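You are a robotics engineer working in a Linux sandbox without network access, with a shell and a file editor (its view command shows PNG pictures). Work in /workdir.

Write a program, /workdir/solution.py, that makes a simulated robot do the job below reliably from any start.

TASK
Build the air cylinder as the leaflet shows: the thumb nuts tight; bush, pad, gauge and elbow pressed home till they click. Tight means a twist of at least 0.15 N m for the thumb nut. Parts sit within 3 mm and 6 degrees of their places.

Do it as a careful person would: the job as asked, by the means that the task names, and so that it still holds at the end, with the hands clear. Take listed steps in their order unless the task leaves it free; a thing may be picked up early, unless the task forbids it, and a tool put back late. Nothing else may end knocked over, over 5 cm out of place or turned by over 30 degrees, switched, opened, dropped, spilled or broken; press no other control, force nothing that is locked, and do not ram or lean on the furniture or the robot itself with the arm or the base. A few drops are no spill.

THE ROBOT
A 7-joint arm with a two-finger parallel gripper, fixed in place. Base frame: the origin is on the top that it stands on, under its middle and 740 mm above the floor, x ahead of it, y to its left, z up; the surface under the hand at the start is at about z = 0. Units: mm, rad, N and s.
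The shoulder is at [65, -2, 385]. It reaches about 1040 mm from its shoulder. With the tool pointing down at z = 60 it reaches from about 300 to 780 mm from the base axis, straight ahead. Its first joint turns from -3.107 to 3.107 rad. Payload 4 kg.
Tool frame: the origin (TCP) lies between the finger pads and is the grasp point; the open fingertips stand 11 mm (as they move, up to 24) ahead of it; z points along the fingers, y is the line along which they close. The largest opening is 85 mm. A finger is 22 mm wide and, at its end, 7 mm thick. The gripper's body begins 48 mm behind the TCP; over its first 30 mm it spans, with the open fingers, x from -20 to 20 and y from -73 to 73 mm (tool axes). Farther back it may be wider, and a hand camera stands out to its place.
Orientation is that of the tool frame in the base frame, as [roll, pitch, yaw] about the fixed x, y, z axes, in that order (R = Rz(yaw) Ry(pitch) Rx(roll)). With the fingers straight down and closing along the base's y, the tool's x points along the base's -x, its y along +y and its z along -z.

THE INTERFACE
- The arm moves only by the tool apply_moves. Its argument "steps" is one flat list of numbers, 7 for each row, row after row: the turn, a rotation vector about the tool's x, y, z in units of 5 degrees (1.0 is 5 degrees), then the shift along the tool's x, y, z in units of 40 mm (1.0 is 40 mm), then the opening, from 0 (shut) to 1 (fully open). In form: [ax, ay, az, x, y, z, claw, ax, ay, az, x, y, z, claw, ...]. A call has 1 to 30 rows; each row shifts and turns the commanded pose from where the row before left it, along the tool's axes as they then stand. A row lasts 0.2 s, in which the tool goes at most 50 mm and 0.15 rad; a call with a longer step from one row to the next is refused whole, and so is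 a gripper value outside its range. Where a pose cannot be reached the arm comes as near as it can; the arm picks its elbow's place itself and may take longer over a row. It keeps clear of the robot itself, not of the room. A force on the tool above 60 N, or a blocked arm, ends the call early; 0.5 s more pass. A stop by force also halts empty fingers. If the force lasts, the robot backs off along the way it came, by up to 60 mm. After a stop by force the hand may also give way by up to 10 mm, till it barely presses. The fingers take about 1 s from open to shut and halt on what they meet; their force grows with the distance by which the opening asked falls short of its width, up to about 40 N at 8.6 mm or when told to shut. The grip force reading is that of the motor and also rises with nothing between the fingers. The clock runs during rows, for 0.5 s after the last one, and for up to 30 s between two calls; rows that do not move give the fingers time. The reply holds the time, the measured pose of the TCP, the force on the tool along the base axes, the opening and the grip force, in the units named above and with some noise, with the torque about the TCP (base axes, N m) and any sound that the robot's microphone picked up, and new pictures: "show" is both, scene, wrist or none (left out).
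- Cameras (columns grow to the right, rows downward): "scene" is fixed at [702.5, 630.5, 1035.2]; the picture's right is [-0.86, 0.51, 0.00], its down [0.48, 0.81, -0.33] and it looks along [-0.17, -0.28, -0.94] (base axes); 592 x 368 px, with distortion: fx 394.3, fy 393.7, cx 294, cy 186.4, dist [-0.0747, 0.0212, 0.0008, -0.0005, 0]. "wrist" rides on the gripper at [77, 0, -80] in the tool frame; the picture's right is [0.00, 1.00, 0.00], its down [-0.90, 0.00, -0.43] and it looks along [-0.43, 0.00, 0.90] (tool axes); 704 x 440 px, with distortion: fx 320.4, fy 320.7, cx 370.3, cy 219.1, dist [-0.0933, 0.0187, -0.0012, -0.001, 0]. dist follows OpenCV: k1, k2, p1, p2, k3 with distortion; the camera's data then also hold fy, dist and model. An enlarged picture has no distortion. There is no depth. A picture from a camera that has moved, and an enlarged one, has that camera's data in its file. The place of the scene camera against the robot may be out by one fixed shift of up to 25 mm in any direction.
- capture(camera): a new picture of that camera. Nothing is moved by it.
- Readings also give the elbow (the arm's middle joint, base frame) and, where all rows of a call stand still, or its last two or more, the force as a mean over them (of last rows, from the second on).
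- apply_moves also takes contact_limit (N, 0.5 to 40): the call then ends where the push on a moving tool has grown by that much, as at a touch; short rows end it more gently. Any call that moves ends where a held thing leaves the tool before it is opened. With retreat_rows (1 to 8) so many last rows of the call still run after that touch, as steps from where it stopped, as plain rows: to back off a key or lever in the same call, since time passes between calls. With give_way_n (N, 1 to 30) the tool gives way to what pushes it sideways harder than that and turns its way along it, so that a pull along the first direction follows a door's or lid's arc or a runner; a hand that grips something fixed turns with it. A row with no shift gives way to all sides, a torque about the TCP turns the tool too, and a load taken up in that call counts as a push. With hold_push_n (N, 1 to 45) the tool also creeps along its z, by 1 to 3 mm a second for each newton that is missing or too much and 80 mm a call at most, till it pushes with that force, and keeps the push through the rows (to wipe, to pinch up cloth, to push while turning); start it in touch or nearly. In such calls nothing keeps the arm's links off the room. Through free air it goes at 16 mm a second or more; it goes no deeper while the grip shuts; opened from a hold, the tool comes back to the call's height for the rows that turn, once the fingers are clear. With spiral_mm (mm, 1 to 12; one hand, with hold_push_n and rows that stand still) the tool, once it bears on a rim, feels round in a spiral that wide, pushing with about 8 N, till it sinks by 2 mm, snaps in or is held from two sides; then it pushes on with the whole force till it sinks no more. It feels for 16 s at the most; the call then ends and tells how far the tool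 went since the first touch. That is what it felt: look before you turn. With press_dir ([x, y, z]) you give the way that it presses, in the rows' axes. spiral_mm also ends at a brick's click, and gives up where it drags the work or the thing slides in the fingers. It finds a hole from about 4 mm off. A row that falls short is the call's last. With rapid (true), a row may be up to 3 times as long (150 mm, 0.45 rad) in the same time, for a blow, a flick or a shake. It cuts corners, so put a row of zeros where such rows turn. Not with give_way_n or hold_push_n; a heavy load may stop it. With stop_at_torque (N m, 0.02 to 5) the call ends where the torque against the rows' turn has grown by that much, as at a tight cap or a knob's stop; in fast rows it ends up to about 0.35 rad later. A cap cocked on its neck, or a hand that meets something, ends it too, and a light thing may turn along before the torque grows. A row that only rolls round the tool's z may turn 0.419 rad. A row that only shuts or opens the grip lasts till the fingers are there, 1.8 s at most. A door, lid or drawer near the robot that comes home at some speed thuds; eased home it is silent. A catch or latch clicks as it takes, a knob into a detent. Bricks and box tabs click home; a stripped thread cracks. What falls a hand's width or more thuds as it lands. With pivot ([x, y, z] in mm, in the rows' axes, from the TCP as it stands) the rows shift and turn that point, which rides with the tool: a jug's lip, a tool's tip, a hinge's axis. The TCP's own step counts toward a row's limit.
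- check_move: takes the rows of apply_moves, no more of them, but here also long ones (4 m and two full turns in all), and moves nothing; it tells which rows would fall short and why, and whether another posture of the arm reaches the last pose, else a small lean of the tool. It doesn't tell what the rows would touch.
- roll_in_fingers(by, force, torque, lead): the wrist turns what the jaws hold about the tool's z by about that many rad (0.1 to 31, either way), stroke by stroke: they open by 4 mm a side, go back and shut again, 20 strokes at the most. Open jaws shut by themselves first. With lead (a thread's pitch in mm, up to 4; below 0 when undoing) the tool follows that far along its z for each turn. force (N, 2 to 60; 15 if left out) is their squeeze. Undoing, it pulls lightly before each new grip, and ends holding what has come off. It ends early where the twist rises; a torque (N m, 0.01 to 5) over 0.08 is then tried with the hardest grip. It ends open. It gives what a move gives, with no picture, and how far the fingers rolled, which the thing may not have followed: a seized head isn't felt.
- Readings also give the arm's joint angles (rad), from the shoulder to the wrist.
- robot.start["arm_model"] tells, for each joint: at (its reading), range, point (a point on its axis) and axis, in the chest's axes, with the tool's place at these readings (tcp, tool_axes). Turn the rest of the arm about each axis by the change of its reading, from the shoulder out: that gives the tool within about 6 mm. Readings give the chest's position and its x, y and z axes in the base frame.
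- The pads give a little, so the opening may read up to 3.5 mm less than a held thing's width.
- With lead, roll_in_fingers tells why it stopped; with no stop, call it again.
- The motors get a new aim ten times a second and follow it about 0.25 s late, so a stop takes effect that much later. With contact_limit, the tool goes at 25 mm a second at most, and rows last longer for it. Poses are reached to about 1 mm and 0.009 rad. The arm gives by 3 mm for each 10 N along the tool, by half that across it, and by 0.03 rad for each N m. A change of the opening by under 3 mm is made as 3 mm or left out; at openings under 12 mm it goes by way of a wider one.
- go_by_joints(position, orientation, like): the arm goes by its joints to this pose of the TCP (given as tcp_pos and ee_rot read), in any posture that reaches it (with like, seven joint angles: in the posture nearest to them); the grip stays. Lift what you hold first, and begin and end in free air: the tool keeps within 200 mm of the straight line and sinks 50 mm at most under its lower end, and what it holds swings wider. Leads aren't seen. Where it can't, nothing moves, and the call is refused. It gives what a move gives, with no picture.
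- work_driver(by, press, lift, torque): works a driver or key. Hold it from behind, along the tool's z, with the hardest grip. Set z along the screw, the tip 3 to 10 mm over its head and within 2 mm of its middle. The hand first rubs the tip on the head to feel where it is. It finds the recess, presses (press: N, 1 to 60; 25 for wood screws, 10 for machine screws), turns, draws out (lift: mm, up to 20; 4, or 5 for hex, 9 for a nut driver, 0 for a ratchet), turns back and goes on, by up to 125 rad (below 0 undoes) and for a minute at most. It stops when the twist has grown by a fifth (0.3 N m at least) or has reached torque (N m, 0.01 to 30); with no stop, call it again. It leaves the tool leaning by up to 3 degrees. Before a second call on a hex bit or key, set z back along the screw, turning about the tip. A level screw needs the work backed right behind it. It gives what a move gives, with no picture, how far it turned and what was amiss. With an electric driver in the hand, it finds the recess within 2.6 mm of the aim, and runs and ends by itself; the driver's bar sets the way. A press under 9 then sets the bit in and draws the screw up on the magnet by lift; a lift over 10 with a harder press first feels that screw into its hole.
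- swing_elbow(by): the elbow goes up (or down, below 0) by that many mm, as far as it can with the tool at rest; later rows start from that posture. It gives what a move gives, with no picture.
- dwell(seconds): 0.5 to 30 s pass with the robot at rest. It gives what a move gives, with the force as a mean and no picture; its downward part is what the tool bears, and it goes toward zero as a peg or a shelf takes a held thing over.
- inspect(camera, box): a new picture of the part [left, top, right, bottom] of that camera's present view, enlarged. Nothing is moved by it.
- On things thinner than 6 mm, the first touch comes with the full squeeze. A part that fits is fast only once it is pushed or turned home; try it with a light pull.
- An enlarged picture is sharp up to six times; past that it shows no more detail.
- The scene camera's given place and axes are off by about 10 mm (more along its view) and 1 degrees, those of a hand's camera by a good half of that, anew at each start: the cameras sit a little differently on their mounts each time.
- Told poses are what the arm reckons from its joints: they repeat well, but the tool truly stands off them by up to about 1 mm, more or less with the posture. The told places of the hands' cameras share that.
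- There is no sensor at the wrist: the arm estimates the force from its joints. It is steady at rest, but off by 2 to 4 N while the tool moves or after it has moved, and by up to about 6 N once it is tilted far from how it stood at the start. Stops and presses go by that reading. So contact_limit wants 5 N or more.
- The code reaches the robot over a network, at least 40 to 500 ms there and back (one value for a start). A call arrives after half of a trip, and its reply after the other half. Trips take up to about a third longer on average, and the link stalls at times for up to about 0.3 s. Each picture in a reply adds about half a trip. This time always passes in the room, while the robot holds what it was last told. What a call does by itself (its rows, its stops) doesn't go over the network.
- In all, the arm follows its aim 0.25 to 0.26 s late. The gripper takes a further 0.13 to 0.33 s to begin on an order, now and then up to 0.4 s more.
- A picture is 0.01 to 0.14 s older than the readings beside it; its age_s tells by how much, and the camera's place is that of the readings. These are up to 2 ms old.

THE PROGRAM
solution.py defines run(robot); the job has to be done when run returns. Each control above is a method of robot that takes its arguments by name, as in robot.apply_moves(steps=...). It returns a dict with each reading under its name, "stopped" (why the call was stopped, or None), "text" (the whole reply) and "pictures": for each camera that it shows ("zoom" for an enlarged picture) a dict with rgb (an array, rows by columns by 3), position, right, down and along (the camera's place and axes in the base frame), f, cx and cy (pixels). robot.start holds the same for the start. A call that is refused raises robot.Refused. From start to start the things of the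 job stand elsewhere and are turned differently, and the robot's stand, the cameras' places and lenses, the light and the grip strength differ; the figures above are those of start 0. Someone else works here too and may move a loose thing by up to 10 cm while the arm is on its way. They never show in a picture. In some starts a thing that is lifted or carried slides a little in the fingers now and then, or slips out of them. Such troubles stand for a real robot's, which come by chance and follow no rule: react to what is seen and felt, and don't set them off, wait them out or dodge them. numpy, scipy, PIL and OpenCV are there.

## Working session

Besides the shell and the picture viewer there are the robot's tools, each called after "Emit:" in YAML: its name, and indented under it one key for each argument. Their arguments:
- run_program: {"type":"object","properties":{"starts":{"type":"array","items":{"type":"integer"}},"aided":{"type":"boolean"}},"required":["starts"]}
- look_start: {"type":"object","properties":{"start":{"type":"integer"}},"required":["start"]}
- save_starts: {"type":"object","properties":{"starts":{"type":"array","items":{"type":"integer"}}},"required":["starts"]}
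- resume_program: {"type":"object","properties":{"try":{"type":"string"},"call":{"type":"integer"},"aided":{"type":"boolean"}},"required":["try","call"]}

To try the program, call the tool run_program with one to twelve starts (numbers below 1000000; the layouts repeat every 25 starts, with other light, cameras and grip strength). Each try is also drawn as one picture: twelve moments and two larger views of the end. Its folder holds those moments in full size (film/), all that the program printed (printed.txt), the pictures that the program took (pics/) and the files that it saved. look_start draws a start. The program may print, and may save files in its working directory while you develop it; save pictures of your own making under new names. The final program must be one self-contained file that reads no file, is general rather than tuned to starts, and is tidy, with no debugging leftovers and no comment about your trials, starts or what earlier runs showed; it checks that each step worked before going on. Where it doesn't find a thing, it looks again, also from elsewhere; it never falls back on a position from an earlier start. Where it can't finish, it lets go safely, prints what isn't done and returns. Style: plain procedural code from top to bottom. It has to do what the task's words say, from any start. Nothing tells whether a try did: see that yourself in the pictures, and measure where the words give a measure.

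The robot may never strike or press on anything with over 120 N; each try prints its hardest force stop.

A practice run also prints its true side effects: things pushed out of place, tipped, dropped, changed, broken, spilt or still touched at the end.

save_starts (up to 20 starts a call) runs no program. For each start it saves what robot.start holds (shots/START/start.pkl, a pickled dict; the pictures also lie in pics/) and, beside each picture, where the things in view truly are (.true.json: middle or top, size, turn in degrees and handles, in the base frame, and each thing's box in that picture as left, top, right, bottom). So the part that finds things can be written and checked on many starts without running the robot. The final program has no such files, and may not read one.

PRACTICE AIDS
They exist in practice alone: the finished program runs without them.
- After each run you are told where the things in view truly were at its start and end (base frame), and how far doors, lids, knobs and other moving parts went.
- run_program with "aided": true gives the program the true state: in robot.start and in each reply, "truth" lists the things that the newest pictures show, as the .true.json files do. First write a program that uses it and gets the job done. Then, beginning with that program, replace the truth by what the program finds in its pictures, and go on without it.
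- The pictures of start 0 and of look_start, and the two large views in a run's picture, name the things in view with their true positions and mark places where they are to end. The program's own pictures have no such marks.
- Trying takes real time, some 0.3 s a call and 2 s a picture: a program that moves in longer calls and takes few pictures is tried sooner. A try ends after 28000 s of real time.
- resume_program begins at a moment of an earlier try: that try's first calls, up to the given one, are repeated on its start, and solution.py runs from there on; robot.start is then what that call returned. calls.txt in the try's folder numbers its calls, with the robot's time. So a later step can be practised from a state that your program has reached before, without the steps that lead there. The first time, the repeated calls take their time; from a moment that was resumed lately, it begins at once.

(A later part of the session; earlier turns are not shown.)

```bash
cd /workdir; cat src/p4_find.py
```

```text
# ---------------------------------------------------------------- finding the fixture

def ground_points(view, rows, columns, level):
    """Where pixels of a coarse picture lie, if they show something at that height."""
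    small, eye = coarse(view), camera(view)
    rays = np.c_[np.c_[columns, rows] - small['centre'], np.full(len(rows), small['f'])] @ eye[:3, :3].T
    return eye[:3, 3] + rays * ((level - eye[2, 3]) / rays[:, 2].clip(None, -1))[:, None]


def spot_fixture(view):
    """Searches one picture for the fixture; returns its pose and how well the edges agree."""
    steel = S['odds'][NAMES.index('steel')][coarse(view)['code']].astype(np.float32)
    spots = ground_points(view, *np.nonzero(cv2.blur(steel, (25, 25)) > -0.2), 30)
    spots = np.unique(np.round(spots[:, :2] / 9), axis=0) * 9
    if len(spots) < 4:
        return np.eye(4), 0.0
    best = []
    for yaw in np.arange(20) * PI / 20:
        poses = np.tile(spin(Z, yaw), (len(spots), 1, 1))
        poses[:, :2, 3] = spots
        best += list(poses[np.argsort(-merit('fixture', poses, [view]))[:2]])
    poses, _ = climb('fixture', np.array(best), [view], (5, 5, 5), (0, 0, 0.08), rounds=10)
    return max((fit([view], SHAPES['fixture'], T, (9, 9, 15, 0.01, 0.01, 0.1)) for T in poses[:3]), key=lambda f: f[1])


def find_fixture(scene):
    """Looks round the middle of the scene camera's view till the fixture is seen."""
    centre = scene['position'] - scene['along'] * scene['position'][2] / scene['along'][2]
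    eye = centre + 500 * unit(Z - scene['along'])
    for offset in [np.zeros(3), *230 * circle(6)]:
        point = centre + offset
        if look_from(point, eye - point, np.linalg.norm(eye - point)):
            view = picture(point, 460)
            if learn_colours([view]):
                T, agreement = spot_fixture(view)
                note('fixture', T[:3, 3], agreement)
                if agreement > 0.5:
                    return T
    raise RuntimeError('the fixture was not found')


def calibrate(T):
    """Measures the fixture from all round, which also gives the camera's true place on the hand."""
    found, shape = [], SHAPES['fixture']
    for roll, way in zip((-2, -2, 0, 0, 2, 2)[::1 if S['joints'][6] < 0 else -1], circle(6)[[0, 3, 1, 4, 2, 5]]):
        point = apply(T, (0, 0, 40))
        if not look_from(point, Z + 0.4 * way, 330, roll):
            continue
        view = picture(point, 230)
        start = np.array([T] * 6)
        guess = climb('fixture', start, [view], (3, 3, 5) if len(found) > 2 else (7, 7, 9), (0, 0, 0.02), 12)[0][0]
        own, agreement = fit([view], shape, guess, (9, 9, 15, 0.01, 0.01, 0.05))
        note('view', own[:3, 3], agreement)
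        if agreement > 0.4:
            found.append(measure(view, shape, own, 0.6))
            for tolerance in (30, 10, 3, 1, 0.5) if len(found) > 2 else ():
                T = solve(found, T, upright(T), (0, 0, 0), (30, 30, 30, 1e-3, 1e-3, 0.1), tolerance, with_mount=True)
            T = T if len(found) > 2 else upright(own)
    if len(found) < 4:
        raise RuntimeError('the fixture could not be measured')
    return upright(T), [m['view'] for m in found]


def upright(T):
    return frame(T[:3, 3], Z * heading(T[:3, 0]))


def facing_leaflet(T, scene):
    """Of the fixture's two ways round, the one that has the white leaflet behind it in the scene picture."""
    face = np.array([(x, 245 + 0.4 * z, z) for x in range(-180, 181, 20) for z in range(10, 200, 20)])
    lens = dict(f=scene['f'], centre=(scene['cx'], scene['cy']))

    def whiteness(U):
        uv = project(lens, apply(inv(camera_pose(scene)) @ U, face)).astype(np.float32)
        return cv2.remap(scene['rgb'], uv[None], None, cv2.INTER_NEAREST).min(2).mean()

    note('white', whiteness(T), whiteness(T @ spin(Z, PI)))
    return max(T, T @ spin(Z, PI), key=whiteness)


def facing_ports(T, views):
    """Of the fixture's two ways round, the one with the narrower port on the left."""
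    ports = [s for s in SHAPES['fixture'] if s['colour'] == 'black']

    def agreement(U):
        return fit(views, ports, U, [1e-3] * 6, spans=(0.6,), screens=moved(SHAPES['fixture'], U))[1]

    note('ports', agreement(T), agreement(T @ spin(Z, PI)))
    return T @ spin(Z, PI) if agreement(T @ spin(Z, PI)) > agreement(T) + 0.15 else T


def furnish(T):
    """Notes the fixture's pose, and with it the leaflet and the wall behind it."""
    wall = [(x, 400, z) for x in range(-900, 900, 30) for z in range(0, 900, 30)]
    S['fixture'], S['room'] = T, np.vstack([skin(STAND, 12)[0], apply(T, np.vstack([skin(LEAFLET, 14)[0], wall]))])


# ---------------------------------------------------------------- finding the parts

def survey(skew=0.0):
    """Pictures of the whole work area, each patch of it from two sides."""
    T, views = S['fixture'], []
    patches = [(x, y) for y, xs in ((-190, (-390, -130, 130, 390)), (110, (390, 130, -130, -390))) for x in xs]
    for (x, y), side in itertools.product(patches, (0, 1)):
        point = apply(T, (x, y, 0))
        wish = T[:3, :3] @ (Z + 0.4 * spin(Z, skew + (-0.5, -2.6)[side])[:3, 0])
        if np.linalg.norm(point) > 140 and look_from(point, wish, 470):
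            views.append(picture(point, 340))
    return views


def paint_odds(points, views):
    """For each paint, its mean odds at the points over the pictures; and how many pictures show each point."""
    total, count = np.zeros((len(NAMES), len(points)), np.float32), np.zeros(len(points))
    for view in views:
        code = coarse(view)['code'][pixels(coarse(view), apply(inv(camera(view)), points))]
        k = np.flatnonzero(code != UNSEEN)
        total[:, k] += S['odds'][:, code[k]]
        count[k] += 1
    return total / count.clip(1), count


def floor_plan(centre, radius):
    """A 4 mm grid over the work area, as far as it lies within a radius of a centre."""
    xs, ys = np.arange(-540, 540, 4.0), np.arange(-380, 340, 4.0)
    x, y, _ = apply(inv(S['fixture']), centre)
    plan = np.stack(np.meshgrid(xs[abs(xs - x) < radius], ys[abs(ys - y) < radius], 0, indexing='ij'), -1)[:, :, 0]
    return apply(S['fixture'], plan)


def spots(views, centre, radius):
    """Places where something stands out from the table and the boards, and by how much each paint does there."""
    plan, found = floor_plan(centre, radius), []
    for level in (6, 16, 26):
        points = plan.reshape(-1, 3) + level * Z
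        odds, count = paint_odds(points, views)
        odds = (odds * count / (count + 0.4)).reshape(-1, *plan.shape[:2]).astype(np.float32)
        odds = np.array([cv2.blur(o, (2, 2)) - cv2.blur(o.clip(0), (25, 25)) for o in odds]).reshape(len(NAMES), -1)
        k = odds[2:].max(0) > 0.1
        for s in moved([*LEAFLET, *SHAPES['fixture'][1:4]], S['fixture']):
            k &= ~inside(s, apply(inv(s['pose']), points), -4)
        found.append(np.c_[points[k], odds.T[k]])
    return np.vstack(found)


def rest_poses(kind, count):
    """Random ways in which the thing may stand or lie, on the table or on a board."""
    dice = S['dice']
    yaw, tilt, roll = dice.uniform(0, (2 * PI, PI, 2 * PI), (count, 3)).T
    usual = dice.random(count) < 0.75
    tilt[usual], roll[usual] = np.radians(dice.choice(RESTS[kind], usual.sum())), dice.choice([0, PI], usual.sum())
    poses = np.tile(np.eye(4), (count, 1, 1))
    poses[:, :3, :3] = turns(np.outer(yaw, Z)) @ turns(np.outer(tilt, Y)) @ turns(np.outer(roll, Z))
    poses[:, 2, 3] = dice.choice([0, 0, 9], count) - (poses[:, 2, :3] @ cloud(kind)[::3].T).min(1)
    return poses


def guesses(kind, views, places, effort):
    """The best of many random poses that put a painted piece of the part where that paint was seen."""
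    points, _, owner = skin(SHAPES[kind][:3 if kind == 'piston' else None], 3)
    paints = np.array([NAMES.index(s['colour']) for s in SHAPES[kind]])[owner]
    best, count = [], effort * (1200 if kind == 'piston' else 400)
    for paint in np.unique(paints):
        odds, surface = places[:, 3 + paint], points[paints == paint]
        free = odds > 0.1
        for _ in range((30 // len(np.unique(paints)) + 5) * min(effort, 2)):
            if not free.any():
                break
            peak = places[np.flatnonzero(free)[odds[free].argmax()], :3]
            near = free & (np.linalg.norm(places[:, :2] - peak[:2], axis=1) < 25)
            free &= ~near
            poses = rest_poses(kind, count)
            anchors = S['dice'].choice(places[near, :3], count, p=odds[near] ** 2 / (odds[near] ** 2).sum())
            pieces = S['dice'].choice(surface, (count, 8)) @ poses[:, :3, :3].transpose(0, 2, 1)
            level = abs(pieces[..., 2] + poses[:, 2, 3:] - anchors[:, 2:]).argmin(1)
            poses[:, :2, 3] = (anchors - pieces[np.arange(count), level])[:, :2]
            best += list(poses[np.argsort(-merit(kind, poses, facing(views, peak)[:3]))[:6 * effort]])
    return np.array(best).reshape(-1, 4, 4)


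def search(kind, views, places, effort=1):
    """Likely poses of a part among the places, best first, each with a score."""
    poses, found = guesses(kind, views, places, effort), []
    if not len(poses):
        return []
    poses, _ = climb(kind, poses[np.argsort(-merit(kind, poses, views))[:100]], views, (4, 4, 2), [0.25] * 3, 5, 16)
    for T, value in zip(*climb(kind, poses[:30], views, (2, 2, 2), [0.25] * 3, 10, 20)):
        twin = any(overlap(kind, T, kind, U) and abs((inv(T) @ U)[:3, :3].diagonal() - 1)[2 * (kind != 'elbow'):].max() < 0.1 for _, U in found)
        if value > 0.3 and -4 < apply(T, cloud(kind))[:, 2].min() < 14 and not twin and len(found) < 12:
            found.append(rate(kind, T, views))
    return sorted(found, key=lambda f: -f[0])


def rate(kind, T, views):
    """Refines a part's pose and scores it; a part that is really there scores over 1."""
    views = facing(views, apply(T, middle(kind)))
    T, agreement = fit(views, SHAPES[kind], T, (2, 2, 2, 0.1, 0.1, 0.1), middle(kind))
    return merit(kind, T[None], views)[0] + agreement * (1 if len(views) > 1 else 0.4), T


def facing(views, point):
    """The pictures that show a point."""
    return [v for v in views if coarse(v)['code'][pixels(coarse(v), apply(inv(camera(v)), point))] != UNSEEN]


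def overlap(kind, T, other, U):
    """Whether two things would take up the same room."""
    if np.linalg.norm(apply(T, middle(kind)) - apply(U, middle(other))) > 130:
        return False
    return any(np.any([inside(dict(s, bore=None), apply(inv(B @ s['pose']) @ A, cloud(a)), -0.5)
                       for s in SHAPES[b]], 0).mean() > 0.2 for a, A, b, B in ((kind, T, other, U), (other, U, kind, T)))


def take_stock(views):
    """Finds all the parts that are still loose, and maps what else stands on the table."""
    places = spots(views, S['fixture'][:3, 3], 999)
    S['things'] = [t for t in S['things'] if t['fitted']]
    wanted, offers = list(ORDER), []
    for thing in S['things'][1:]:
        wanted.remove(thing['kind'])
    for kind in dict.fromkeys(wanted):
        found = search(kind, views, places)
        if sum(score > 1.3 for score, _ in found) < wanted.count(kind):
            found += search(kind, views, places, 3)
        offers += [(score, kind, T) for score, T in found if not any(
            other == kind and overlap(kind, T, kind, U) for other, U in S['mistaken'])]
    for score, kind, T in sorted(offers, key=lambda offer: -offer[0]):
        if score > 0.8 and kind in wanted and not any(overlap(kind, T, t['kind'], t['pose']) for t in S['things']):
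            S['things'].append(dict(kind=kind, pose=T, fitted=False))
            wanted.remove(kind)
            note('stock', kind, score, apply(T, middle(kind)), np.degrees(angle_between(T[:3, 2], Z)))
    map_clutter(views)


def ground_classes(view):
    """Each pixel as table (0), board (1), something else (2), something pale (3) or of no account (4)."""
    small = coarse(view)
    table, board, steel = (S['odds'][NAMES.index(name)][small['code']] for name in ('table', 'board', 'steel'))
    grey = (small['code'] // 64 % 64).astype(np.uint8)
    bright = grey > 1.25 * cv2.medianBlur(grey, 31) + 1
    classes = np.select([small['code'] == UNSEEN, (steel > -0.5) | bright, table > -0.7, board > -0.9], [4, 3, 0, 1], 2)
    classes = classes.astype(np.uint8)
    known = [s for t in S['things'] for s in moved(SHAPES[t['kind']], t['pose'])] + STAND
    for s in known:
        if len(s['outer']) > 1:
            P = apply(inv(camera(view)) @ s['pose'], skin([dict(s, pose=np.eye(4))], 1 + np.ptp(bounds(s)) / 12)[0])
            if P[:, 2].min() > 30:
                hull = cv2.convexHull(project(small, P).astype(np.int32))
                cv2.polylines(cv2.fillConvexPoly(classes, hull, 4), [hull], True, 4, 9)
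    return classes


def map_clutter(views):
    """Notes points on the boards and on whatever no picture sees past, and the places where the table is bare."""
    plan, classes = floor_plan(S['fixture'][:3, 3], 999), [ground_classes(view) for view in views]

    def votes(points):
        seen = [c[pixels(coarse(v), apply(inv(camera(v)), points))] for v, c in zip(views, classes)]
        return [(np.array(seen) == number).sum(0) for number in range(4)]

    def tidy(mask, operation, size):
        return cv2.morphologyEx(mask.astype(np.uint8), operation, np.ones((size, size))) > 0

    table, *others = votes(plan + 9 * Z)
    bare = tidy(table >= sum(others), cv2.MORPH_CLOSE, 3) & tidy(table > 0, cv2.MORPH_CLOSE, 15)
    heights = np.uint16(9) * tidy(tidy(sum(others) > 4 * table, cv2.MORPH_OPEN, 5), cv2.MORPH_CLOSE, 7)
    standing, levels = np.ones(heights.shape, bool), [*range(14, 50, 4), *range(50, 290, 8)]
    for level in levels:
        table, board, other, pale = votes(plan + level * Z)
        standing &= other + pale >= np.maximum(2 * (table + board) + (2 if level <= 50 else 0), 5 * table)
        if level == 50:
            by_wall = apply(inv(S['fixture']), plan)[..., 1] > 150
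            standing = tidy(tidy(standing & by_wall & (pale > other), cv2.MORPH_OPEN, 3), cv2.MORPH_CLOSE, 31)
        heights[standing] = level
    sunk = cv2.erode(heights, np.ones((3, 3)))
    S['clutter'] = np.vstack([plan[(heights == z) | (heights > z) & (sunk < z)] + z * Z for z in [9, *levels]])
    S['bare'] = plan[tidy(bare, cv2.MORPH_ERODE, 21)]
```

```bash
cd /workdir; cat src/p5_plan.py; cat dev/hook.py; cat build.py
```

```text
# ---------------------------------------------------------------- planning how to hold a part

def grips(kind):
    """Ways to hold a part: the tool's poses in the part's frame, the widths held, and costs."""
    if ('grips', kind) not in S:
        found = []
        for (width, low, high, base), slant in itertools.product(GRIPS[kind], np.radians(np.arange(-180, 180, 15))):
            tip, axis = fingertip(width), np.outer(np.arange(low + 0.25, high, 0.5), Z)
            boxes = hand_boxes(width + 2)[:11]
            for x, z in itertools.product(np.arange(-9, 10, 3), np.arange(high + 5, low - 6, -1 - (high - low) // 13)):
                T = frame((x, 0, z), Y * slant) @ DOWN @ frame(-tip * Z)
                p = apply(inv(T), axis)
                on = (abs(p[:, 0]) < 10.5) & (p[:, 2] < tip - 0.5) & (p[:, 2] > tip - 30)
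                if on.sum() >= 9 and gap(base @ T, boxes, cloud(kind)) > 0.6:
                    cost = 15 / min(on.sum(), 40) + abs(p[on, 0].mean()) / 15 + axis[on, 2].mean() / 150
                    found.append((base @ T, width, cost + (width < 15 and kind == 'elbow')))
        S['grips', kind] = [np.array(column) for column in zip(*found)]
    return S['grips', kind]


def twins(kind, T):
    """The poses in which a part looks as it does at T; for a round part, starting from one whose y is level."""
    count = dict(cap=4, elbow=1).get(kind, 24)
    if count == 24:
        level = np.cross(Z, T[:3, 2]) if abs(T[2, 2]) < 0.995 else S['fixture'][:3, 1]
        T = T @ spin(Z, heading(level @ T[:3, :3]) - PI / 2)
    return [T @ spin(Z, a) for a in np.arange(count) * 2 * PI / count]


def lowest(kind, T):
    return apply(T, cloud(kind))[:, 2].min()


def site(thing, poses, floor, rises, backs=(), margins=(4,), costs=0.0):
    """A place where a part is to be taken or left.

    The part may have any of the poses. The fingertips stay over the floor, and open by one of the margins. The hand
    needs room higher up by each of the rises, and farther back along its fingers by each of the backs."""
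    points = obstacles(poses[0][:3, 3], thing)
    return dict(kind=thing['kind'], poses=np.array(poses), floor=floor, rises=rises, backs=backs, margins=margins, costs=costs,
                points=points[np.linalg.norm(points - poses[0][:3, 3], axis=1) < 480], straight=False)


def site_of(thing):
    kind, T = thing['kind'], thing['pose']
    return site(thing, twins(kind, T), max(0, lowest(kind, T) - 0.5), (0, 25), (15, 35, 60), (7, 3))


def seat_site(thing, seat, yaws=(0,)):
    kind = thing['kind']
    arrives, _, let_go, ends = HEIGHTS[kind]
    poses = [T for yaw in yaws for T in twins(kind, frame((let_go - ends) * Z) @ seat @ spin(Z, yaw))]
    floor = dict(nut=126.5, tube=100.5, ring=100.5, spring=100.5).get(kind, 0)
    place = site(thing, poses, floor, np.linspace(0, arrives - let_go + 30, 7), costs=3 * np.abs(yaws))
    return dict(place, straight=kind == 'piston')


def bench(thing):
    """A bare place on the table with room to lean the hand either way across it, and that way's heading."""
    spots_, points = S['bare'][::7], obstacles(S['fixture'][:3, 3], thing)
    room = cKDTree(points[:, :2]).query(spots_[:, :2])[0].clip(0, 110)
    appeal = room - abs(np.linalg.norm(spots_, axis=1) - 540) / 5 - np.linalg.norm(spots_ - S['fixture'][:3, 3], axis=1) / 20
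    spots_ = spots_[np.argsort(-appeal - S['dice'].uniform(0, 15, len(appeal)))]
    for spot, skew in itertools.product(spots_[:400:4], (0, 0.4, -0.4)):
        yaw = heading(spot - SHOULDER) + PI / 2 + skew
        tools = [frame(spot + 40 * Z, Z * a) @ spin(Y, -1) @ DOWN for a in (yaw, yaw + PI)]
        if postures(tools)[0].max() < 0.5 and min(gap(T, hand_boxes(50), points) for T in tools) > 25:
            return spot, yaw
    return spots_[0], heading(spots_[0]) + PI / 2


def bench_site(thing, tilt, spot, yaw):
    """The site for putting a part down at a tilt; one that is laid on its side may be let go just over the table."""
    kind, poses, costs = thing['kind'], [], []
    for turn, roll, drop in itertools.product((0, PI), (0, PI), (0, 2, 4) if tilt % 180 else (0,)):
        R = spin(Z, yaw + turn) @ spin(Y, np.radians(tilt)) @ spin(Z, roll)
        T = placed(R, spot - apply(R, middle(kind)) * (1, 1, 0) + (drop - lowest(kind, R)) * Z)
        poses += [T] if tilt % 180 or kind == 'elbow' else [T @ spin(Z, a + roll / 4) for a in (0, 0.4, 1.6, 2)]
        costs += [0.25 * drop] * (len(poses) - len(costs))
    return site(thing, poses, 0, (0, 25, 60), costs=np.array(costs))


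def rough_costs(place):
    """For every grip and every pose of the site: the tool's pose, and a cost from its lean, height and wrist roll."""
    holds, widths, _ = grips(place['kind'])
    tools = place['poses'] @ holds[:, None]
    up = tools[..., 2, :3]
    over = (tools[..., 2, 3] - place['floor'] + up[..., 2] * fingertip(widths)[:, None] - abs(up[..., 0]) * 11
            - abs(up[..., 1]) * (widths[:, None] / 2 + 7 + place['margins'][-1]))
    lean = np.arccos((-up[..., 2]).clip(-1, 1))
    fine = (lean < 1.15) & (over > 1.4)
    if place['straight']:
        fine &= (abs(holds[:, :2, 2:]).max((1, 2)) < 1e-6)[:, None]
    costs = np.full(fine.shape, np.inf)
    strains, rolls = postures(tools[fine])
    costs[fine] = (place['costs'] + lean ** 2 + 0.7 / over.clip(1))[fine] + strains + 0.05 * rolls ** 2
    return tools, costs


def crowding(place, tools, widths):
    """A quick cost for how near to other things the fingers and the camera come at many tool poses."""
    balls = [(x, y, z, 3) for x in (-8, 0, 8) for y in (-6.5, 6.5) for z in (-3, -12)]
    balls += [(0, y, z, r) for y, z, r in ((16, -52, 12), (-16, -52, 12), (35, -100, 19), (-35, -100, 19))]
    balls = np.array(balls + [(80, 0, -117, 14), (-43, 0, -123, 12)], float)
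    P = balls[:, :3] + widths[:, None, None] / 2 * np.outer(np.sign(balls[:, 1]), Y) + fingertip(widths)[:, None, None] * Z
    P = P @ tools[:, :3, :3].transpose(0, 2, 1) + tools[:, None, :3, 3]
    room = (cKDTree(place['points']).query(P, distance_upper_bound=32)[0] - balls[:, 3]).min(1)
    return np.where((room > 1) & ((P[:, 12:, 2] - balls[12:, 3]).min(1) > 1), 2.5 / room.clip(1, 10), np.inf)


def checked(place, tool, width):
    """The true cost of crowding for one tool pose, and the opening with which it is least."""
    way = [frame(rise * Z) @ tool for rise in place['rises']] + [tool @ frame(-back * Z) for back in place['backs']]
    options = []
    for margin in place['margins']:
        boxes, least = np.vstack([hand_boxes(width + 2 * margin), hand_boxes(width)[:2]]), 10
        for number, T in enumerate(way):
            room = min(gap(T, boxes, place['points']), clearance(T, boxes[2:-2], place['points'][:0]))
            least = min(least, room + number if room > 1.2 else 0)
            if not least:
                break
        options.append((2.5 / least + 0.1 * (place['margins'][0] - margin) if least else np.inf, width + 2 * margin))
        if least > 6:
            break
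    return min(options)


def best_move(start, end):
    """The cheapest grip that works at both sites, as the width held and the tool pose and opening at each; or None."""
    holds, widths, own = grips(start['kind'])
    sites, openings = (start, end), {}
    tools, rough = zip(*map(rough_costs, sites))
    costs = [c.copy() for c in rough]
    for side in (1, 0):
        k = np.isfinite(costs[side]) & np.isfinite(costs[1 - side].min(1))[:, None]
        costs[side][k] += crowding(sites[side], tools[side][k], widths[k.nonzero()[0]])
    for _ in range(900):
        totals = own + costs[0].min(1) + costs[1].min(1)
        if np.isinf(totals.min()):
            return None
        g = totals.argmin()
        keys = [(side, g, costs[side][g].argmin()) for side in (0, 1)]
        if all(key in openings for key in keys):
            take, leave = [dict(tool=tools[side][g, i], pose=sites[side]['poses'][i], opening=openings[side, g, i])
                           for side, g, i in keys]
            return dict(take=take, leave=leave, width=widths[g], cost=totals.min())
        side, g, i = next(key for key in keys if key not in openings)
        extra, openings[side, g, i] = checked(sites[side], tools[side][g, i], widths[g])
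        costs[side][g, i] = rough[side][g, i] + extra - 0.1
        for side, g, i in openings:
            costs[side][g, i] -= 0.01
    return None


def plan_move(thing, seat):
    """The next move for a part: to its seat if one grip will do, else to where it is handier to take."""
    kind, start = thing['kind'], site_of(thing)
    move = seat is not None and best_move(start, seat_site(thing, seat))
    if move:
        return dict(move, to='seat')
    if seat is not None and kind == 'elbow':
        off = np.linalg.norm(turn_of(inv(seat) @ thing['pose'])) if thing['pose'][2, 2] > 0.9 else 4
        yaws = [yaw for yaw in np.arange(-12, 12) * PI / 12 if abs(yaw) < off - 0.15]
        move = yaws and best_move(start, seat_site(thing, seat, yaws))
        if move:
            return dict(move, to='port')
    spot = bench(thing)
    for tilt in dict(elbow=[94, 180], cap=[0], piston=[0, 98]).get(kind, [0, 90, 180]):
        move = best_move(start, bench_site(thing, tilt, *spot))
        if move:
            return dict(move, to='bench')
    poses = [spin(Z, yaw) @ placed(T, (0, 0, 0)) for yaw in np.arange(12) * PI / 6 for T in start['poses'][::6]]
    move = best_move(start, site(thing, [placed(R, spot[0] - lowest(kind, R) * Z) for R in poses], 0, (0, 25, 60)))
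    return move and dict(move, to='bench')



# ---- development hook
import pickle as _pk, time as _tm, traceback as _tb
np.set_printoptions(suppress=True, precision=1, linewidth=200)
cv2.setNumThreads(1)
_D = dict(calls=0, truth={}, log=open('log.txt', 'w'), clock=0)
def _fmt(a):
    return ' '.join(f'{x:.2f}' if isinstance(x, (float, np.floating)) else str(x) for x in a)
def note(*a):
    print(f"[{_D['calls']} {_D['clock']:.0f}s]", _fmt(a), file=_D['log'], flush=True)
def _strip(x):
    if isinstance(x, dict): return {k: _strip(v) for k, v in x.items() if k != 'coarse'}
    if isinstance(x, list): return [_strip(v) for v in x]
    return x
def keep(name, **data):
    st = {k: v for k, v in S.items() if isinstance(k, str) and k not in ('robot', 'odds', 'told') and (k not in ('room', 'clutter', 'bare', 'lens') or not name.startswith(('locate', 'load', 'check')))}
    st['odds_views'] = None
    if not name.startswith(('locate', 'load', 'check')): st['odds'] = S.get('odds')
    _pk.dump(dict(S=st, truth=_D['truth'], calls=_D['calls'], **_strip(data)), open(f"{name}.pkl", 'wb'))
def _brief(r):
    return ' '.join(l for l in r['text'].split('\n') if l.split(':')[0] not in ('clock','ee_rot','joint angles','elbow','chest position','chest axes','wrist_force',"joints allow a turn about the tool's z of") and not l.startswith('truth'))[:700]
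def _high(r):
    return [(t['centre'],t['tilt'],t['yaw']) for t in r.get('truth') or [] if t['name']=='thumb nut' and t['centre'][2]>100]
_call = call
def call(control, **kw):
    r = _call(control, **kw)
    _D['calls'] += 1; _D['clock'] = r.get('clock', _D['clock'])
    for t in r.get('truth') or []:
        key = t['name'] if t['name'] != 'thumb nut' else (t['name'], *[round(c / 6) for c in t['centre']])
        _D['truth'][key] = t
    if 'joint angles' in r:
        _D['q'] = r['joint angles']
        if (r['stopped'] and 'as much as was asked' not in r['stopped']) or control == 'go_by_joints' or 'sound' in r['text'] or 'click' in r['text'] or 'short' in r['text']:
            note('  <', control, r['stopped'], 'q', np.array(r['joint angles']), 'F', S['force'], '|', ' '.join(l for l in r['text'].split('\n') if l.split(':')[0] not in ('clock','tcp_pos','ee_rot','wrist_force','torque','grip_width','finger_force','joint angles','elbow','chest position','chest axes') and not l.startswith('truth'))[:300])
    _D['reply'] = r
    return r
_run = run
def run(robot):
    t = _tm.time()
    try:
        _run(robot)
    except Exception:
        note(_tb.format_exc()); print(_tb.format_exc()[-100:])
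    note('end real', _tm.time() - t, 'cpu', _tm.process_time())
import glob,sys,re
src=''.join(open(f).read() for f in sorted(glob.glob('/workdir/src/p*.py')))
if len(sys.argv)>1 and sys.argv[1]=='final':
    src=re.sub(r'(?m)^\s*(note|keep)\(.*\)\n','',src)
else:
    src=src.replace("import itertools\n","import itertools, os\nos.environ['OPENBLAS_NUM_THREADS']='1'\n",1)+open('/workdir/dev/hook.py').read()
    for f in sys.argv[1:]: src+=open(f).read()
compile(src,'solution.py','exec')
open('/workdir/solution.py','w').write(src); print(len(src.split('\n')),'lines')
```

```bash
cd /workdir; cat src/p6_hand.py src/p9_run.py
```

```text
# ---------------------------------------------------------------- looking closely

def two_views(point, size):
    """Pictures of a point from two sides."""
    views, outward = [], heading(point - SHOULDER)
    side = 1 if S['joints'][6] > 0 else -1
    bearing = outward + side * (0.8 if np.linalg.norm(point[:2]) < 700 else 1.5)
    for slope in (0.8, 0.45):
        if look_from(point, Z + slope * spin(Z, bearing)[:3, 0], 170 + 0.6 * size):
            views.append(picture(point, size))
            bearing = heading(camera(views[-1])[:3, 3] - point)
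        bearing -= np.sign(wrap(bearing - outward) + 1e-9) * (1.7 if np.linalg.norm(point[:2]) < 700 else -1.7)
    return views


def settled(kind, T, views):
    """The pose with its better end up, and set exactly on end if it nearly is."""
    if kind in EITHER_END_UP and T[2, 2] < 0:
        T = T @ frame(height(kind) * Z, PI * X)
    if abs(T[2, 2]) > np.cos(0.03 + 1.2 / np.ptp(cloud(kind), axis=0).max()):
        centre = apply(T, middle(kind))
        T = frame(centre) @ swing(T[:3, 2], Z * np.sign(T[2, 2])) @ frame(-centre) @ T
        T = fit(views, SHAPES[kind], T, (2, 2, 2, 1e-4, 1e-4, 0.1), middle(kind), (0.8, 0.5))[0]
    return T


def locate(thing):
    """Measures a loose part where it was last seen, or finds it near there; returns whether it did."""
    kind, point = thing['kind'], apply(thing['pose'], Z * height(thing['kind']) / 2)
    others = [t for t in S['things'] if t is not thing]
    for size, radius in ((70 + height(kind), 30 + height(kind) / 2), (340, 170)):
        views = two_views(point, size)
        if not views:
            continue
        found = search(kind, views, spots(views, point, radius), 3) + [rate(kind, thing['pose'], views)]
        found = [f for f in found if not any(overlap(kind, f[1], t['kind'], t['pose']) for t in others)]
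        score, T = max(found, key=lambda f: f[0], default=(0, None))
        keep(f"locate{_D['calls']}", views=views, kind=kind, found=found)
        note('locate', kind, size, [round(float(f[0]), 2) for f in sorted(found, key=lambda f: -f[0])[:4]])
        if score > 1.0:
            thing['pose'] = settled(kind, T, views)
            note('  at', thing['pose'][:3, 3], 'tilt', np.degrees(angle_between(T[:3, 2], Z)), 'low', lowest(kind, thing['pose']), 'moved', apply(T, Z * height(kind) / 2) - point)
            if radius < 170 and np.linalg.norm(apply(T, Z * height(kind) / 2) - point) < 25:
                return True
            return locate(thing)
    return False


def measure_load():
    """Measures how the held part sits in the fingers; returns the picture."""
    thing = S['held']
    kind, grip = thing['kind'], thing['grip']
    view = picture(apply(S['tool'] @ grip, Z * height(kind) / 2), 75 + 0.8 * np.ptp(cloud(kind), axis=0).max())
    own = dict(view, tool=np.eye(4))
    slack = (0.1 if kind == 'spring' else 1, 0.2, 2, 0.004, 0.05, 0.1 if kind == 'cap' else 0.004)
    pivot = apply(inv(grip), Z * (fingertip(S['width']) - 6))
    first = fit([own], SHAPES[kind], grip, slack, pivot)
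    guess = climb(kind, np.array([grip] * 8), [own], (3, 0.3, 4), (0.01, 0.15, 0.1 if kind == 'cap' else 0.01), 12)[0][0]
    second = fit([own], SHAPES[kind], guess, slack, pivot)
    T, agreement = second if second[1] > first[1] + 0.06 else first
    keep(f"load{_D['calls']}", views=[view], kind=kind, grip=grip, found=T)
    note('load', kind, first[1], second[1], 'shift', apply(T, pivot) - apply(grip, pivot), 'turn', np.degrees(turn_of(T @ inv(grip))), 'w', S['width'])
    if agreement > 0.35:
        thing['grip'] = T
    return view


def built():
    """The fixture with the parts that are fitted."""
    return [s for t in S['things'] if t['fitted'] for s in moved(SHAPES[t['kind']], t['pose'])]


def drift(views, screens=()):
    """The small shift that puts the fixture and what is fitted to it where these pictures show them."""
    T, agreement = fit(views, built(), np.eye(4), (1, 1, 0.3, 1e-4, 1e-4, 1e-4), S['fixture'][:3, 3], (1.5, 0.8, 0.5), screens)
    note('drift', apply(T, S['fixture'][:3, 3]) - S['fixture'][:3, 3], agreement)
    return T


# ---------------------------------------------------------------- taking and leaving

def raised(T, by):
    return frame(by * Z) @ T


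def set_opening(opening):
    follow([], opening, rest=1)


def pick(thing, move):
    """Grips the part and lifts it; returns whether it is in the hand."""
    kind, take = thing['kind'], move['take']
    before = take['tool'] @ frame(-60 * Z)
    if not reach(before, take['opening'], 2, take['tool']):
        note('no way to', before[:3, 3])
        return False
    view = picture(apply(take['pose'], Z * height(kind) / 2), 60 + np.ptp(cloud(kind), axis=0).max())
    T, agreement = fit([view], SHAPES[kind], take['pose'], (2, 2, 0.2, 1e-3, 1e-3, 1e-3), middle(kind))
    shift = (T - take['pose'])[:3, 3]
    note('pick', kind, 'agree', agreement, 'merit', merit(kind, T[None], [view])[0], 'shift', shift, 'open', take['opening'])
    if agreement < 0.3 or np.linalg.norm(shift) > 3:
        return False
    goal = frame(shift) @ take['tool']
    follow([goal @ frame(-25 * Z)], rest=1)
    follow([goal], rest=1, contact_limit=8)
    short = (inv(S['tool']) @ goal)[2, 3]
    if short > 2.5:
        tips = [(x, y, fingertip(S['width'])) for x in (-8, 0, 8) for y in (-S['width'] / 2 - 4, S['width'] / 2 + 4)]
        S['clutter'] = np.vstack([S['clutter'], apply(S['tool'], tips)])
        follow([before])
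        return False
    grip = inv(take['tool']) @ take['pose']
    grip[[0, 2], 3] = (inv(S['tool']) @ frame(shift) @ take['pose'])[[0, 2], 3]
    set_opening(0)
    note('gripped', S['width'], 'of', move['width'], 'off', (inv(goal) @ S['tool'])[:3, 3], _D['reply']['finger_force'])
    if not -4.5 < S['width'] - move['width'] < 2.5:
        set_opening(take['opening'])
        follow([before])
        return False
    S['held'], thing['grip'], thing['width'] = thing, grip, S['width']
    if follow([raised(S['tool'], 12)], stride=5, contact_limit=20):
        let_go(take['opening'], 40)
        return False
    follow([raised(S['tool'], 14), raised(S['tool'], 14) @ frame(-30 * Z)], stride=15)
    return True


def unload():
    """Notes that the held part stays where it now is."""
    thing, S['held'] = S['held'], None
    if thing:
        thing['pose'] = S['tool'] @ thing['grip']


def let_go(opening, by):
    """Opens the fingers and raises the hand."""
    unload()
    set_opening(opening)
    follow([raised(S['tool'], 12)], stride=6)
    follow([raised(S['tool'], by)])


def steer(goal):
    """Brings the tool to a pose close by as exactly as the arm allows."""
    for _ in range(3):
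        follow([goal], stride=15, rest=1)
        if np.linalg.norm((S['tool'] - goal)[:3, 3]) < 0.45:
            break


def put_down(thing, leave):
    """Sets the held part on the table."""
    above = raised(leave['tool'], 25)
    if not reach(above, None, 2, leave['tool']):
        raise RuntimeError('there is no way to put the part down')
    measure_load()
    goal = leave['pose'] @ inv(thing['grip'])
    steer(raised(goal, 10))
    follow([raised(goal, -0.5)], rest=1, contact_limit=6)
    let_go(leave['opening'], 50)


# ---------------------------------------------------------------- fitting and fastening

def insert(thing, leave):
    """Lines the held part up over its seat and lowers it till it meets something; returns the seat as it then sees it."""
    kind = thing['kind']
    arrives, enters, stops, _ = HEIGHTS[kind]
    pose = raised(leave['pose'], -stops)
    if not reach(raised(pose, arrives) @ inv(thing['grip']), None, 1, leave['tool']):
        raise RuntimeError('there is no way to the cylinder')
    if arrives > enters + 20:
        measure_load()
    for attempt in range(7):
        steer(raised(pose, enters + 7) @ inv(thing['grip']))
        view = measure_load()
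        here = drift([view], moved(SHAPES[kind], S['tool'] @ thing['grip'])) @ pose
        here = frame(0.3 * attempt * spin(Z, 2.4 * attempt)[:3, 0]) @ here
        steer(raised(here, enters + 4) @ inv(thing['grip']))
        note('lined', (S['tool'] @ thing['grip'] - raised(here, enters + 4))[:3, 3], 'F', S['force'])
        follow([raised(here, stops - 1) @ inv(thing['grip'])], stride=4, rest=1, contact_limit=8)
        note('lowered to', level(here), 'of', stops, 'off', (S['tool'] @ thing['grip'] - here)[:2, 3], 'F', S['force'])
        if level(here) < dict(nut=127.5, bush=122, pad=165, gauge=28, elbow=28).get(kind, stops + 1.7):
            return here
    raise RuntimeError(f'the {kind} does not go in')


def level(base):
    """How high the held part's foot is over a pose."""
    return (inv(base) @ S['tool'] @ S['held']['grip'])[2, 3]


def roll_rows(by, pace, opening):
    count = int(abs(by) / pace) + 1
    return [0, 0, float(np.degrees(by / count)) / 5, 0, 0, 0, opening / WIDEST] * count


def free_roll(most):
    """How far, up to a limit, the arm can roll the tool from where it stands."""
    for by in np.linspace(most, 0, 7):
        if arm_follows([S['tool'] @ spin(Z, a) for a in np.linspace(0, by, 12)]):
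            return by
    return 0.0


def on_nut(place, yaw):
    """The tool's pose for holding a nut whose foot is at that place, with the knuckles over the piston rod."""
    tips = max(place[2] + 10.5, S['fixture'][2, 3] + 127.5)
    return frame((*place[:2], tips + fingertip(22)), Z * yaw) @ DOWN


def take_hold(nut):
    """Sets the open fingers round a nut on its rod and rolls them back; returns how far they can roll from there."""
    place, points = nut['pose'][:3, 3], obstacles(nut['pose'][:3, 3], nut)
    tools = [on_nut(place, yaw) for yaw in np.arange(12) * PI / 6]
    strains, rolls = postures(tools)
    for k in np.argsort(strains + abs(rolls))[:5]:
        if gap(tools[k], hand_boxes(31), points) > 1 and reach(raised(tools[k], 45), 31, 1, tools[k]):
            steer(raised(tools[k], 16))
            if follow([tools[k]], stride=5, contact_limit=10):
                continue
            ahead = free_roll(1.8)
            back = free_roll(ahead - 3.6)
            call('apply_moves', steps=roll_rows(back, 0.4, 31))
            if ahead - back > 1.2:
                return ahead - back
    raise RuntimeError('a nut cannot be reached')


def run_down(nut, angle):
    """Spins a nut down its rod by an angle, stroke by stroke, in a light grip."""
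    count = int(angle / take_hold(nut)) + 1
    by = angle / count
    for stroke in range(count):
        nut['pose'] = raised(nut['pose'], -PITCH * by / (2 * PI))
        step = inv(S['tool']) @ on_nut(nut['pose'][:3, 3], heading(S['tool'][:3, 0]))
        rows = [*(np.degrees(turn_of(step)) / 5).tolist(), *(step[:3, 3] / 40).tolist(), 31 / WIDEST]
        rows += roll_rows(-by * (stroke > 0), 0.4, 31) + roll_rows(0, 1, 31) + roll_rows(0, 1, 19) + roll_rows(by, 0.4, 19)
        stopped = call('apply_moves', steps=roll_rows(0, 1, 31) + rows)['stopped']
        note('stroke', by, S['tool'][:3, 3], S['width'], S['force'], S['joints'])
        if stopped or S['width'] < 20.3:
            raise RuntimeError('the nut does not run down')
    let_go(31, 35)


def tighten(nut):
    """Turns a nut in the hardest grip; returns whether it then resists with the twist wanted, time after time."""
    stroke = min(take_hold(nut), 2.8)
    start, resisted = on_nut(nut['pose'][:3, 3], heading(S['tool'][:3, 0])), 0
    for _ in range(6):
        steer(start)
        set_opening(0)
        follow([S['tool'] @ spin(Z, stroke - 1)], stop_at_torque=2.5 * TIGHT)
        note('  turned', stroke, _D['reply']['stopped'], _D['reply']['torque'][2], S['width'], _D['reply']['finger_force'])
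        resisted = 0
        for _ in range(4):
            call('dwell', seconds=1.5)
            resisted += bool(call('apply_moves', steps=roll_rows(0.25, 0.06, 0), stop_at_torque=TIGHT)['stopped'])
            note('  test', _D['reply']['stopped'] and _D['reply']['stopped'][:40], _D['reply']['torque'][2], [n for n in _high(call('capture', camera='wrist')) if abs(n[0][0] - nut['pose'][0, 3]) + abs(n[0][1] - nut['pose'][1, 3]) < 9])
        set_opening(31)
        if resisted >= 3:
            break
    let_go(31, 35)
    return resisted >= 3


def press_home(thing):
    """Presses a part that sits in its seat straight down with the fingertips, till it snaps in."""
    opening = 15 if thing['kind'] == 'bush' else 0
    top = apply(thing['pose'], Z * height(thing['kind']))
    points, boxes = obstacles(top, thing), hand_boxes(opening)
    tools = [frame(top + fingertip(opening) * Z, Z * yaw) @ DOWN for yaw in np.arange(24) * PI / 12]
    room = np.array([min(gap(raised(T, rise), boxes[2:], points) for rise in (-5, 10, 30)) for T in tools])
    strains, rolls = postures(tools)
    for k in np.argsort(strains + 0.05 * rolls ** 2 + 4 / room.clip(0.1, 12))[:6]:
        if room[k] > 1.5 and reach(raised(tools[k], 45), opening, 1, tools[k]):
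            steer(raised(tools[k], 6))
            follow([raised(tools[k], -6)], stride=3, contact_limit=8)
            note('touch', (S['tool'] - tools[k])[:3, 3], S['force'], 'room', room[k])
            follow([], rest=15, hold_push_n=42)
            note('pressed', (S['tool'] - tools[k])[:3, 3], _brief(_D['reply']))
            follow([raised(S['tool'], 8)], stride=4)
            follow([raised(tools[k], 45)], stride=15)
            if 'snap' in S['told'] or 'click' in S['told']:
                return True
    return False


def seen_off(kind, seat):
    """The part's pose against its seat, as pictures show it; None if they do not show it there."""
    for size in (110 + height(kind) / 2, 190):
        views = two_views(apply(seat, Z * height(kind) / 2), size)
        T, agreement = fit(views, SHAPES[kind], seat, (1, 1, 2, 0.02, 0.02, 0.08), middle(kind), screens=built())
        score = agreement + merit(kind, T[None], views)[0]
        keep(f"check_{kind}{_D['calls']}", views=views, kind=kind, seat=seat)
        note('check', kind, len(views), score, (inv(seat) @ T)[:3, 3], np.degrees(turn_of(inv(seat) @ T)))
        if score > 0.6:
            return inv(seat) @ T
    return None


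# ---------------------------------------------------------------- the job

def prepare(robot):
    """Finds the fixture and measures the camera's place on the hand."""
    S.clear()
    lens = robot.start['pictures']['wrist']
    take_readings(robot.start)
    mount = inv(S['tool']) @ camera_pose(lens)
    S.update({'told mount': mount}, robot=robot, arm=robot.start['arm_model'], lens=lens, mount=mount, opening=WIDEST,
             held=None, swung=False, things=[], mistaken=[], told='', room=skin(STAND, 12)[0], clutter=np.zeros((0, 3)), table=280,
             dice=np.random.default_rng(0))
    follow([placed(S['tool'], [*S['tool'][:2, 3], max(370, S['tool'][2, 3])])])
    scene = robot.start['pictures']['scene']
    furnish(facing_leaflet(upright(find_fixture(scene)), scene))
    straighten_arm()
    S['table'] = 150
    furnish(facing_ports(*calibrate(S['fixture'])))
    S['things'] = [dict(kind='fixture', pose=S['fixture'], fitted=True)]


def seat_of(kind, number=0):
    x, y = RODS[number] if kind == 'nut' else dict(gauge=(-76, 0), elbow=(76, 0)).get(kind, (0, 0))
    return S['fixture'] @ frame((x, y, HEIGHTS[kind][3]))


def loose(kinds):
    """The loose parts of these kinds, the nearest to the fixture first."""
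    return sorted((t for t in S['things'] if t['kind'] in kinds and not t['fitted']),
                  key=lambda t: np.linalg.norm((t['pose'] - S['fixture'])[:2, 3]))


def apart(a, b):
    return cKDTree(apply(a['pose'], cloud(a['kind']))).query(apply(b['pose'], cloud(b['kind'])))[0].min()


def back_off(move):
    """After a mishap: puts a held part back where it was taken, or else draws the open hand clear."""
    if S['held']:
        put_down(S['held'], move['take'])
    else:
        let_go(S['width'] + 8, 45)


def move_aside(thing):
    """Puts a loose part on a bare place."""
    for _ in range(3):
        move = locate(thing) and plan_move(thing, None)
        if not move:
            return
        try:
            if pick(thing, move):
                return put_down(thing, move['leave'])
        except RuntimeError as trouble:
            print(trouble)
            back_off(move)


def make_room():
    """Moves parts that lean on an earlier one, or that the growing cylinder would put out of reach."""
    for thing in loose(ORDER[1:]):
        kind, known = thing['kind'], S['things']
        earlier = ORDER[:ORDER.index(kind) + 4 * (kind == 'nut')]
        in_the_way = any(apart(thing, t) < 4 and abs(thing['pose'][2, 2]) < 0.99 and kind == 'piston' for t in loose(earlier))
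        if not in_the_way and np.linalg.norm((thing['pose'] - S['fixture'])[:2, 3]) < 140:
            S['things'] = [t for t in known if t is thing or t['kind'] not in earlier]
            S['things'] += [dict(kind=k, pose=seat_of(k, earlier[:i].count(k)), fitted=True) for i, k in enumerate(earlier)]
            move = plan_move(thing, None)
            S['things'], in_the_way = known, not move or move['cost'] > 5
        note('room', kind, in_the_way)
        if in_the_way:
            move_aside(thing)


def next_move(kind, seat):
    """Finds a loose part of this kind, if need be by looking round afresh, and plans its next move."""
    for skew in (None, 0.9, -0.9):
        if skew is not None:
            take_stock(survey(skew))
        for thing in loose([kind]):
            if not locate(thing):
                S['mistaken'].append((kind, thing['pose']))
                continue
            move = plan_move(thing, seat)
            for other in [t for t in loose(ORDER) if not move and t is not thing and apart(thing, t) < 45]:
                move_aside(other)
                move = move or plan_move(thing, seat)
            if move:
                note('plan', move['to'], move['cost'], [round(np.degrees(angle_between(move[k]['tool'][:3, 2], -Z))) for k in ('take', 'leave')])
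                return thing, move
    raise LookupError(f'no {kind} was found within reach')


def fasten(thing, seat):
    """Spins or presses a part that was left in its seat; returns whether it is then seen to sit right."""
    kind = thing['kind']
    if kind == 'nut':
        thing['pose'] = placed(seat, [*thing['pose'][:2, 3], seat[2, 3] + 6])
        run_down(thing, 2 * PI * FREE_TURNS)
    if kind == 'elbow':
        off = seen_off(kind, raised(seat, 3))
        if off is None or abs(turn_of(off)[2]) > 0.06:
            return False
    if kind in PRESSED and not press_home(thing):
        return False
    off = seen_off(kind, seat)
    if kind == 'nut' and off is not None and off[2, 3] > 1.5:
        run_down(thing, 2 * PI * (off[2, 3] - 0.7) / PITCH)
        off = seen_off(kind, seat)
    return off is not None and (abs(off[2, 3]) < 3 or kind in PRESSED)


def fit_part(kind, seat):
    """Brings one part into its seat, by way of the table if it has to be turned over or taken anew."""
    for _ in range(10):
        thing, move = next_move(kind, seat)
        try:
            if not pick(thing, move):
                continue
            if move['to'] == 'bench':
                put_down(thing, move['leave'])
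                continue
            S['told'] = ''
            base = insert(thing, move['leave'])
            let_go(move['leave']['opening'], HEIGHTS[kind][0] - level(base) + 20)
            keep(f"in_{kind}{_D['calls']}", move=move)
            if move['to'] == 'seat' and fasten(thing, seat):
                thing.update(pose=placed(seat, [*thing['pose'][:2, 3], seat[2, 3]]) if kind == 'nut' else seat, fitted=True)
                return
        except RuntimeError as trouble:
            print(trouble)
            note('TROUBLE', trouble)
            back_off(move)
    raise LookupError(f'the {kind} would not go into its place')


def tighten_nuts():
    """Tightens the nuts crosswise, and goes round once more."""
    nuts = [t for t in S['things'] if t['kind'] == 'nut' and t['fitted']]
    for round_ in range(3):
        if all([tighten(nut) for nut in nuts]) and round_:
            return
    print('Not done: a thumb nut could not be shown to be tight.')


def run(robot):
    done = 0
    try:
        prepare(robot)
        views = survey()
        learn_colours(views)
        take_stock(views)
        S['table'] = 0
        keep('survey', views=views)
        make_room()
        for kind in ORDER:
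            fit_part(kind, seat_of(kind, ORDER[:done].count(kind)))
            keep(f"done_{kind}{_D['calls']}")
            if kind == 'nut' and ORDER[done + 1] != 'nut':
                tighten_nuts()
            done += 1
        follow([raised(S['tool'], 40)])
        print('The air cylinder is built.')
    except (LookupError, RuntimeError, robot.Refused) as trouble:
        note(_tb.format_exc())
        print(f"Stopped: {trouble}. Not done: {', '.join(ORDER[done:])}.")
```

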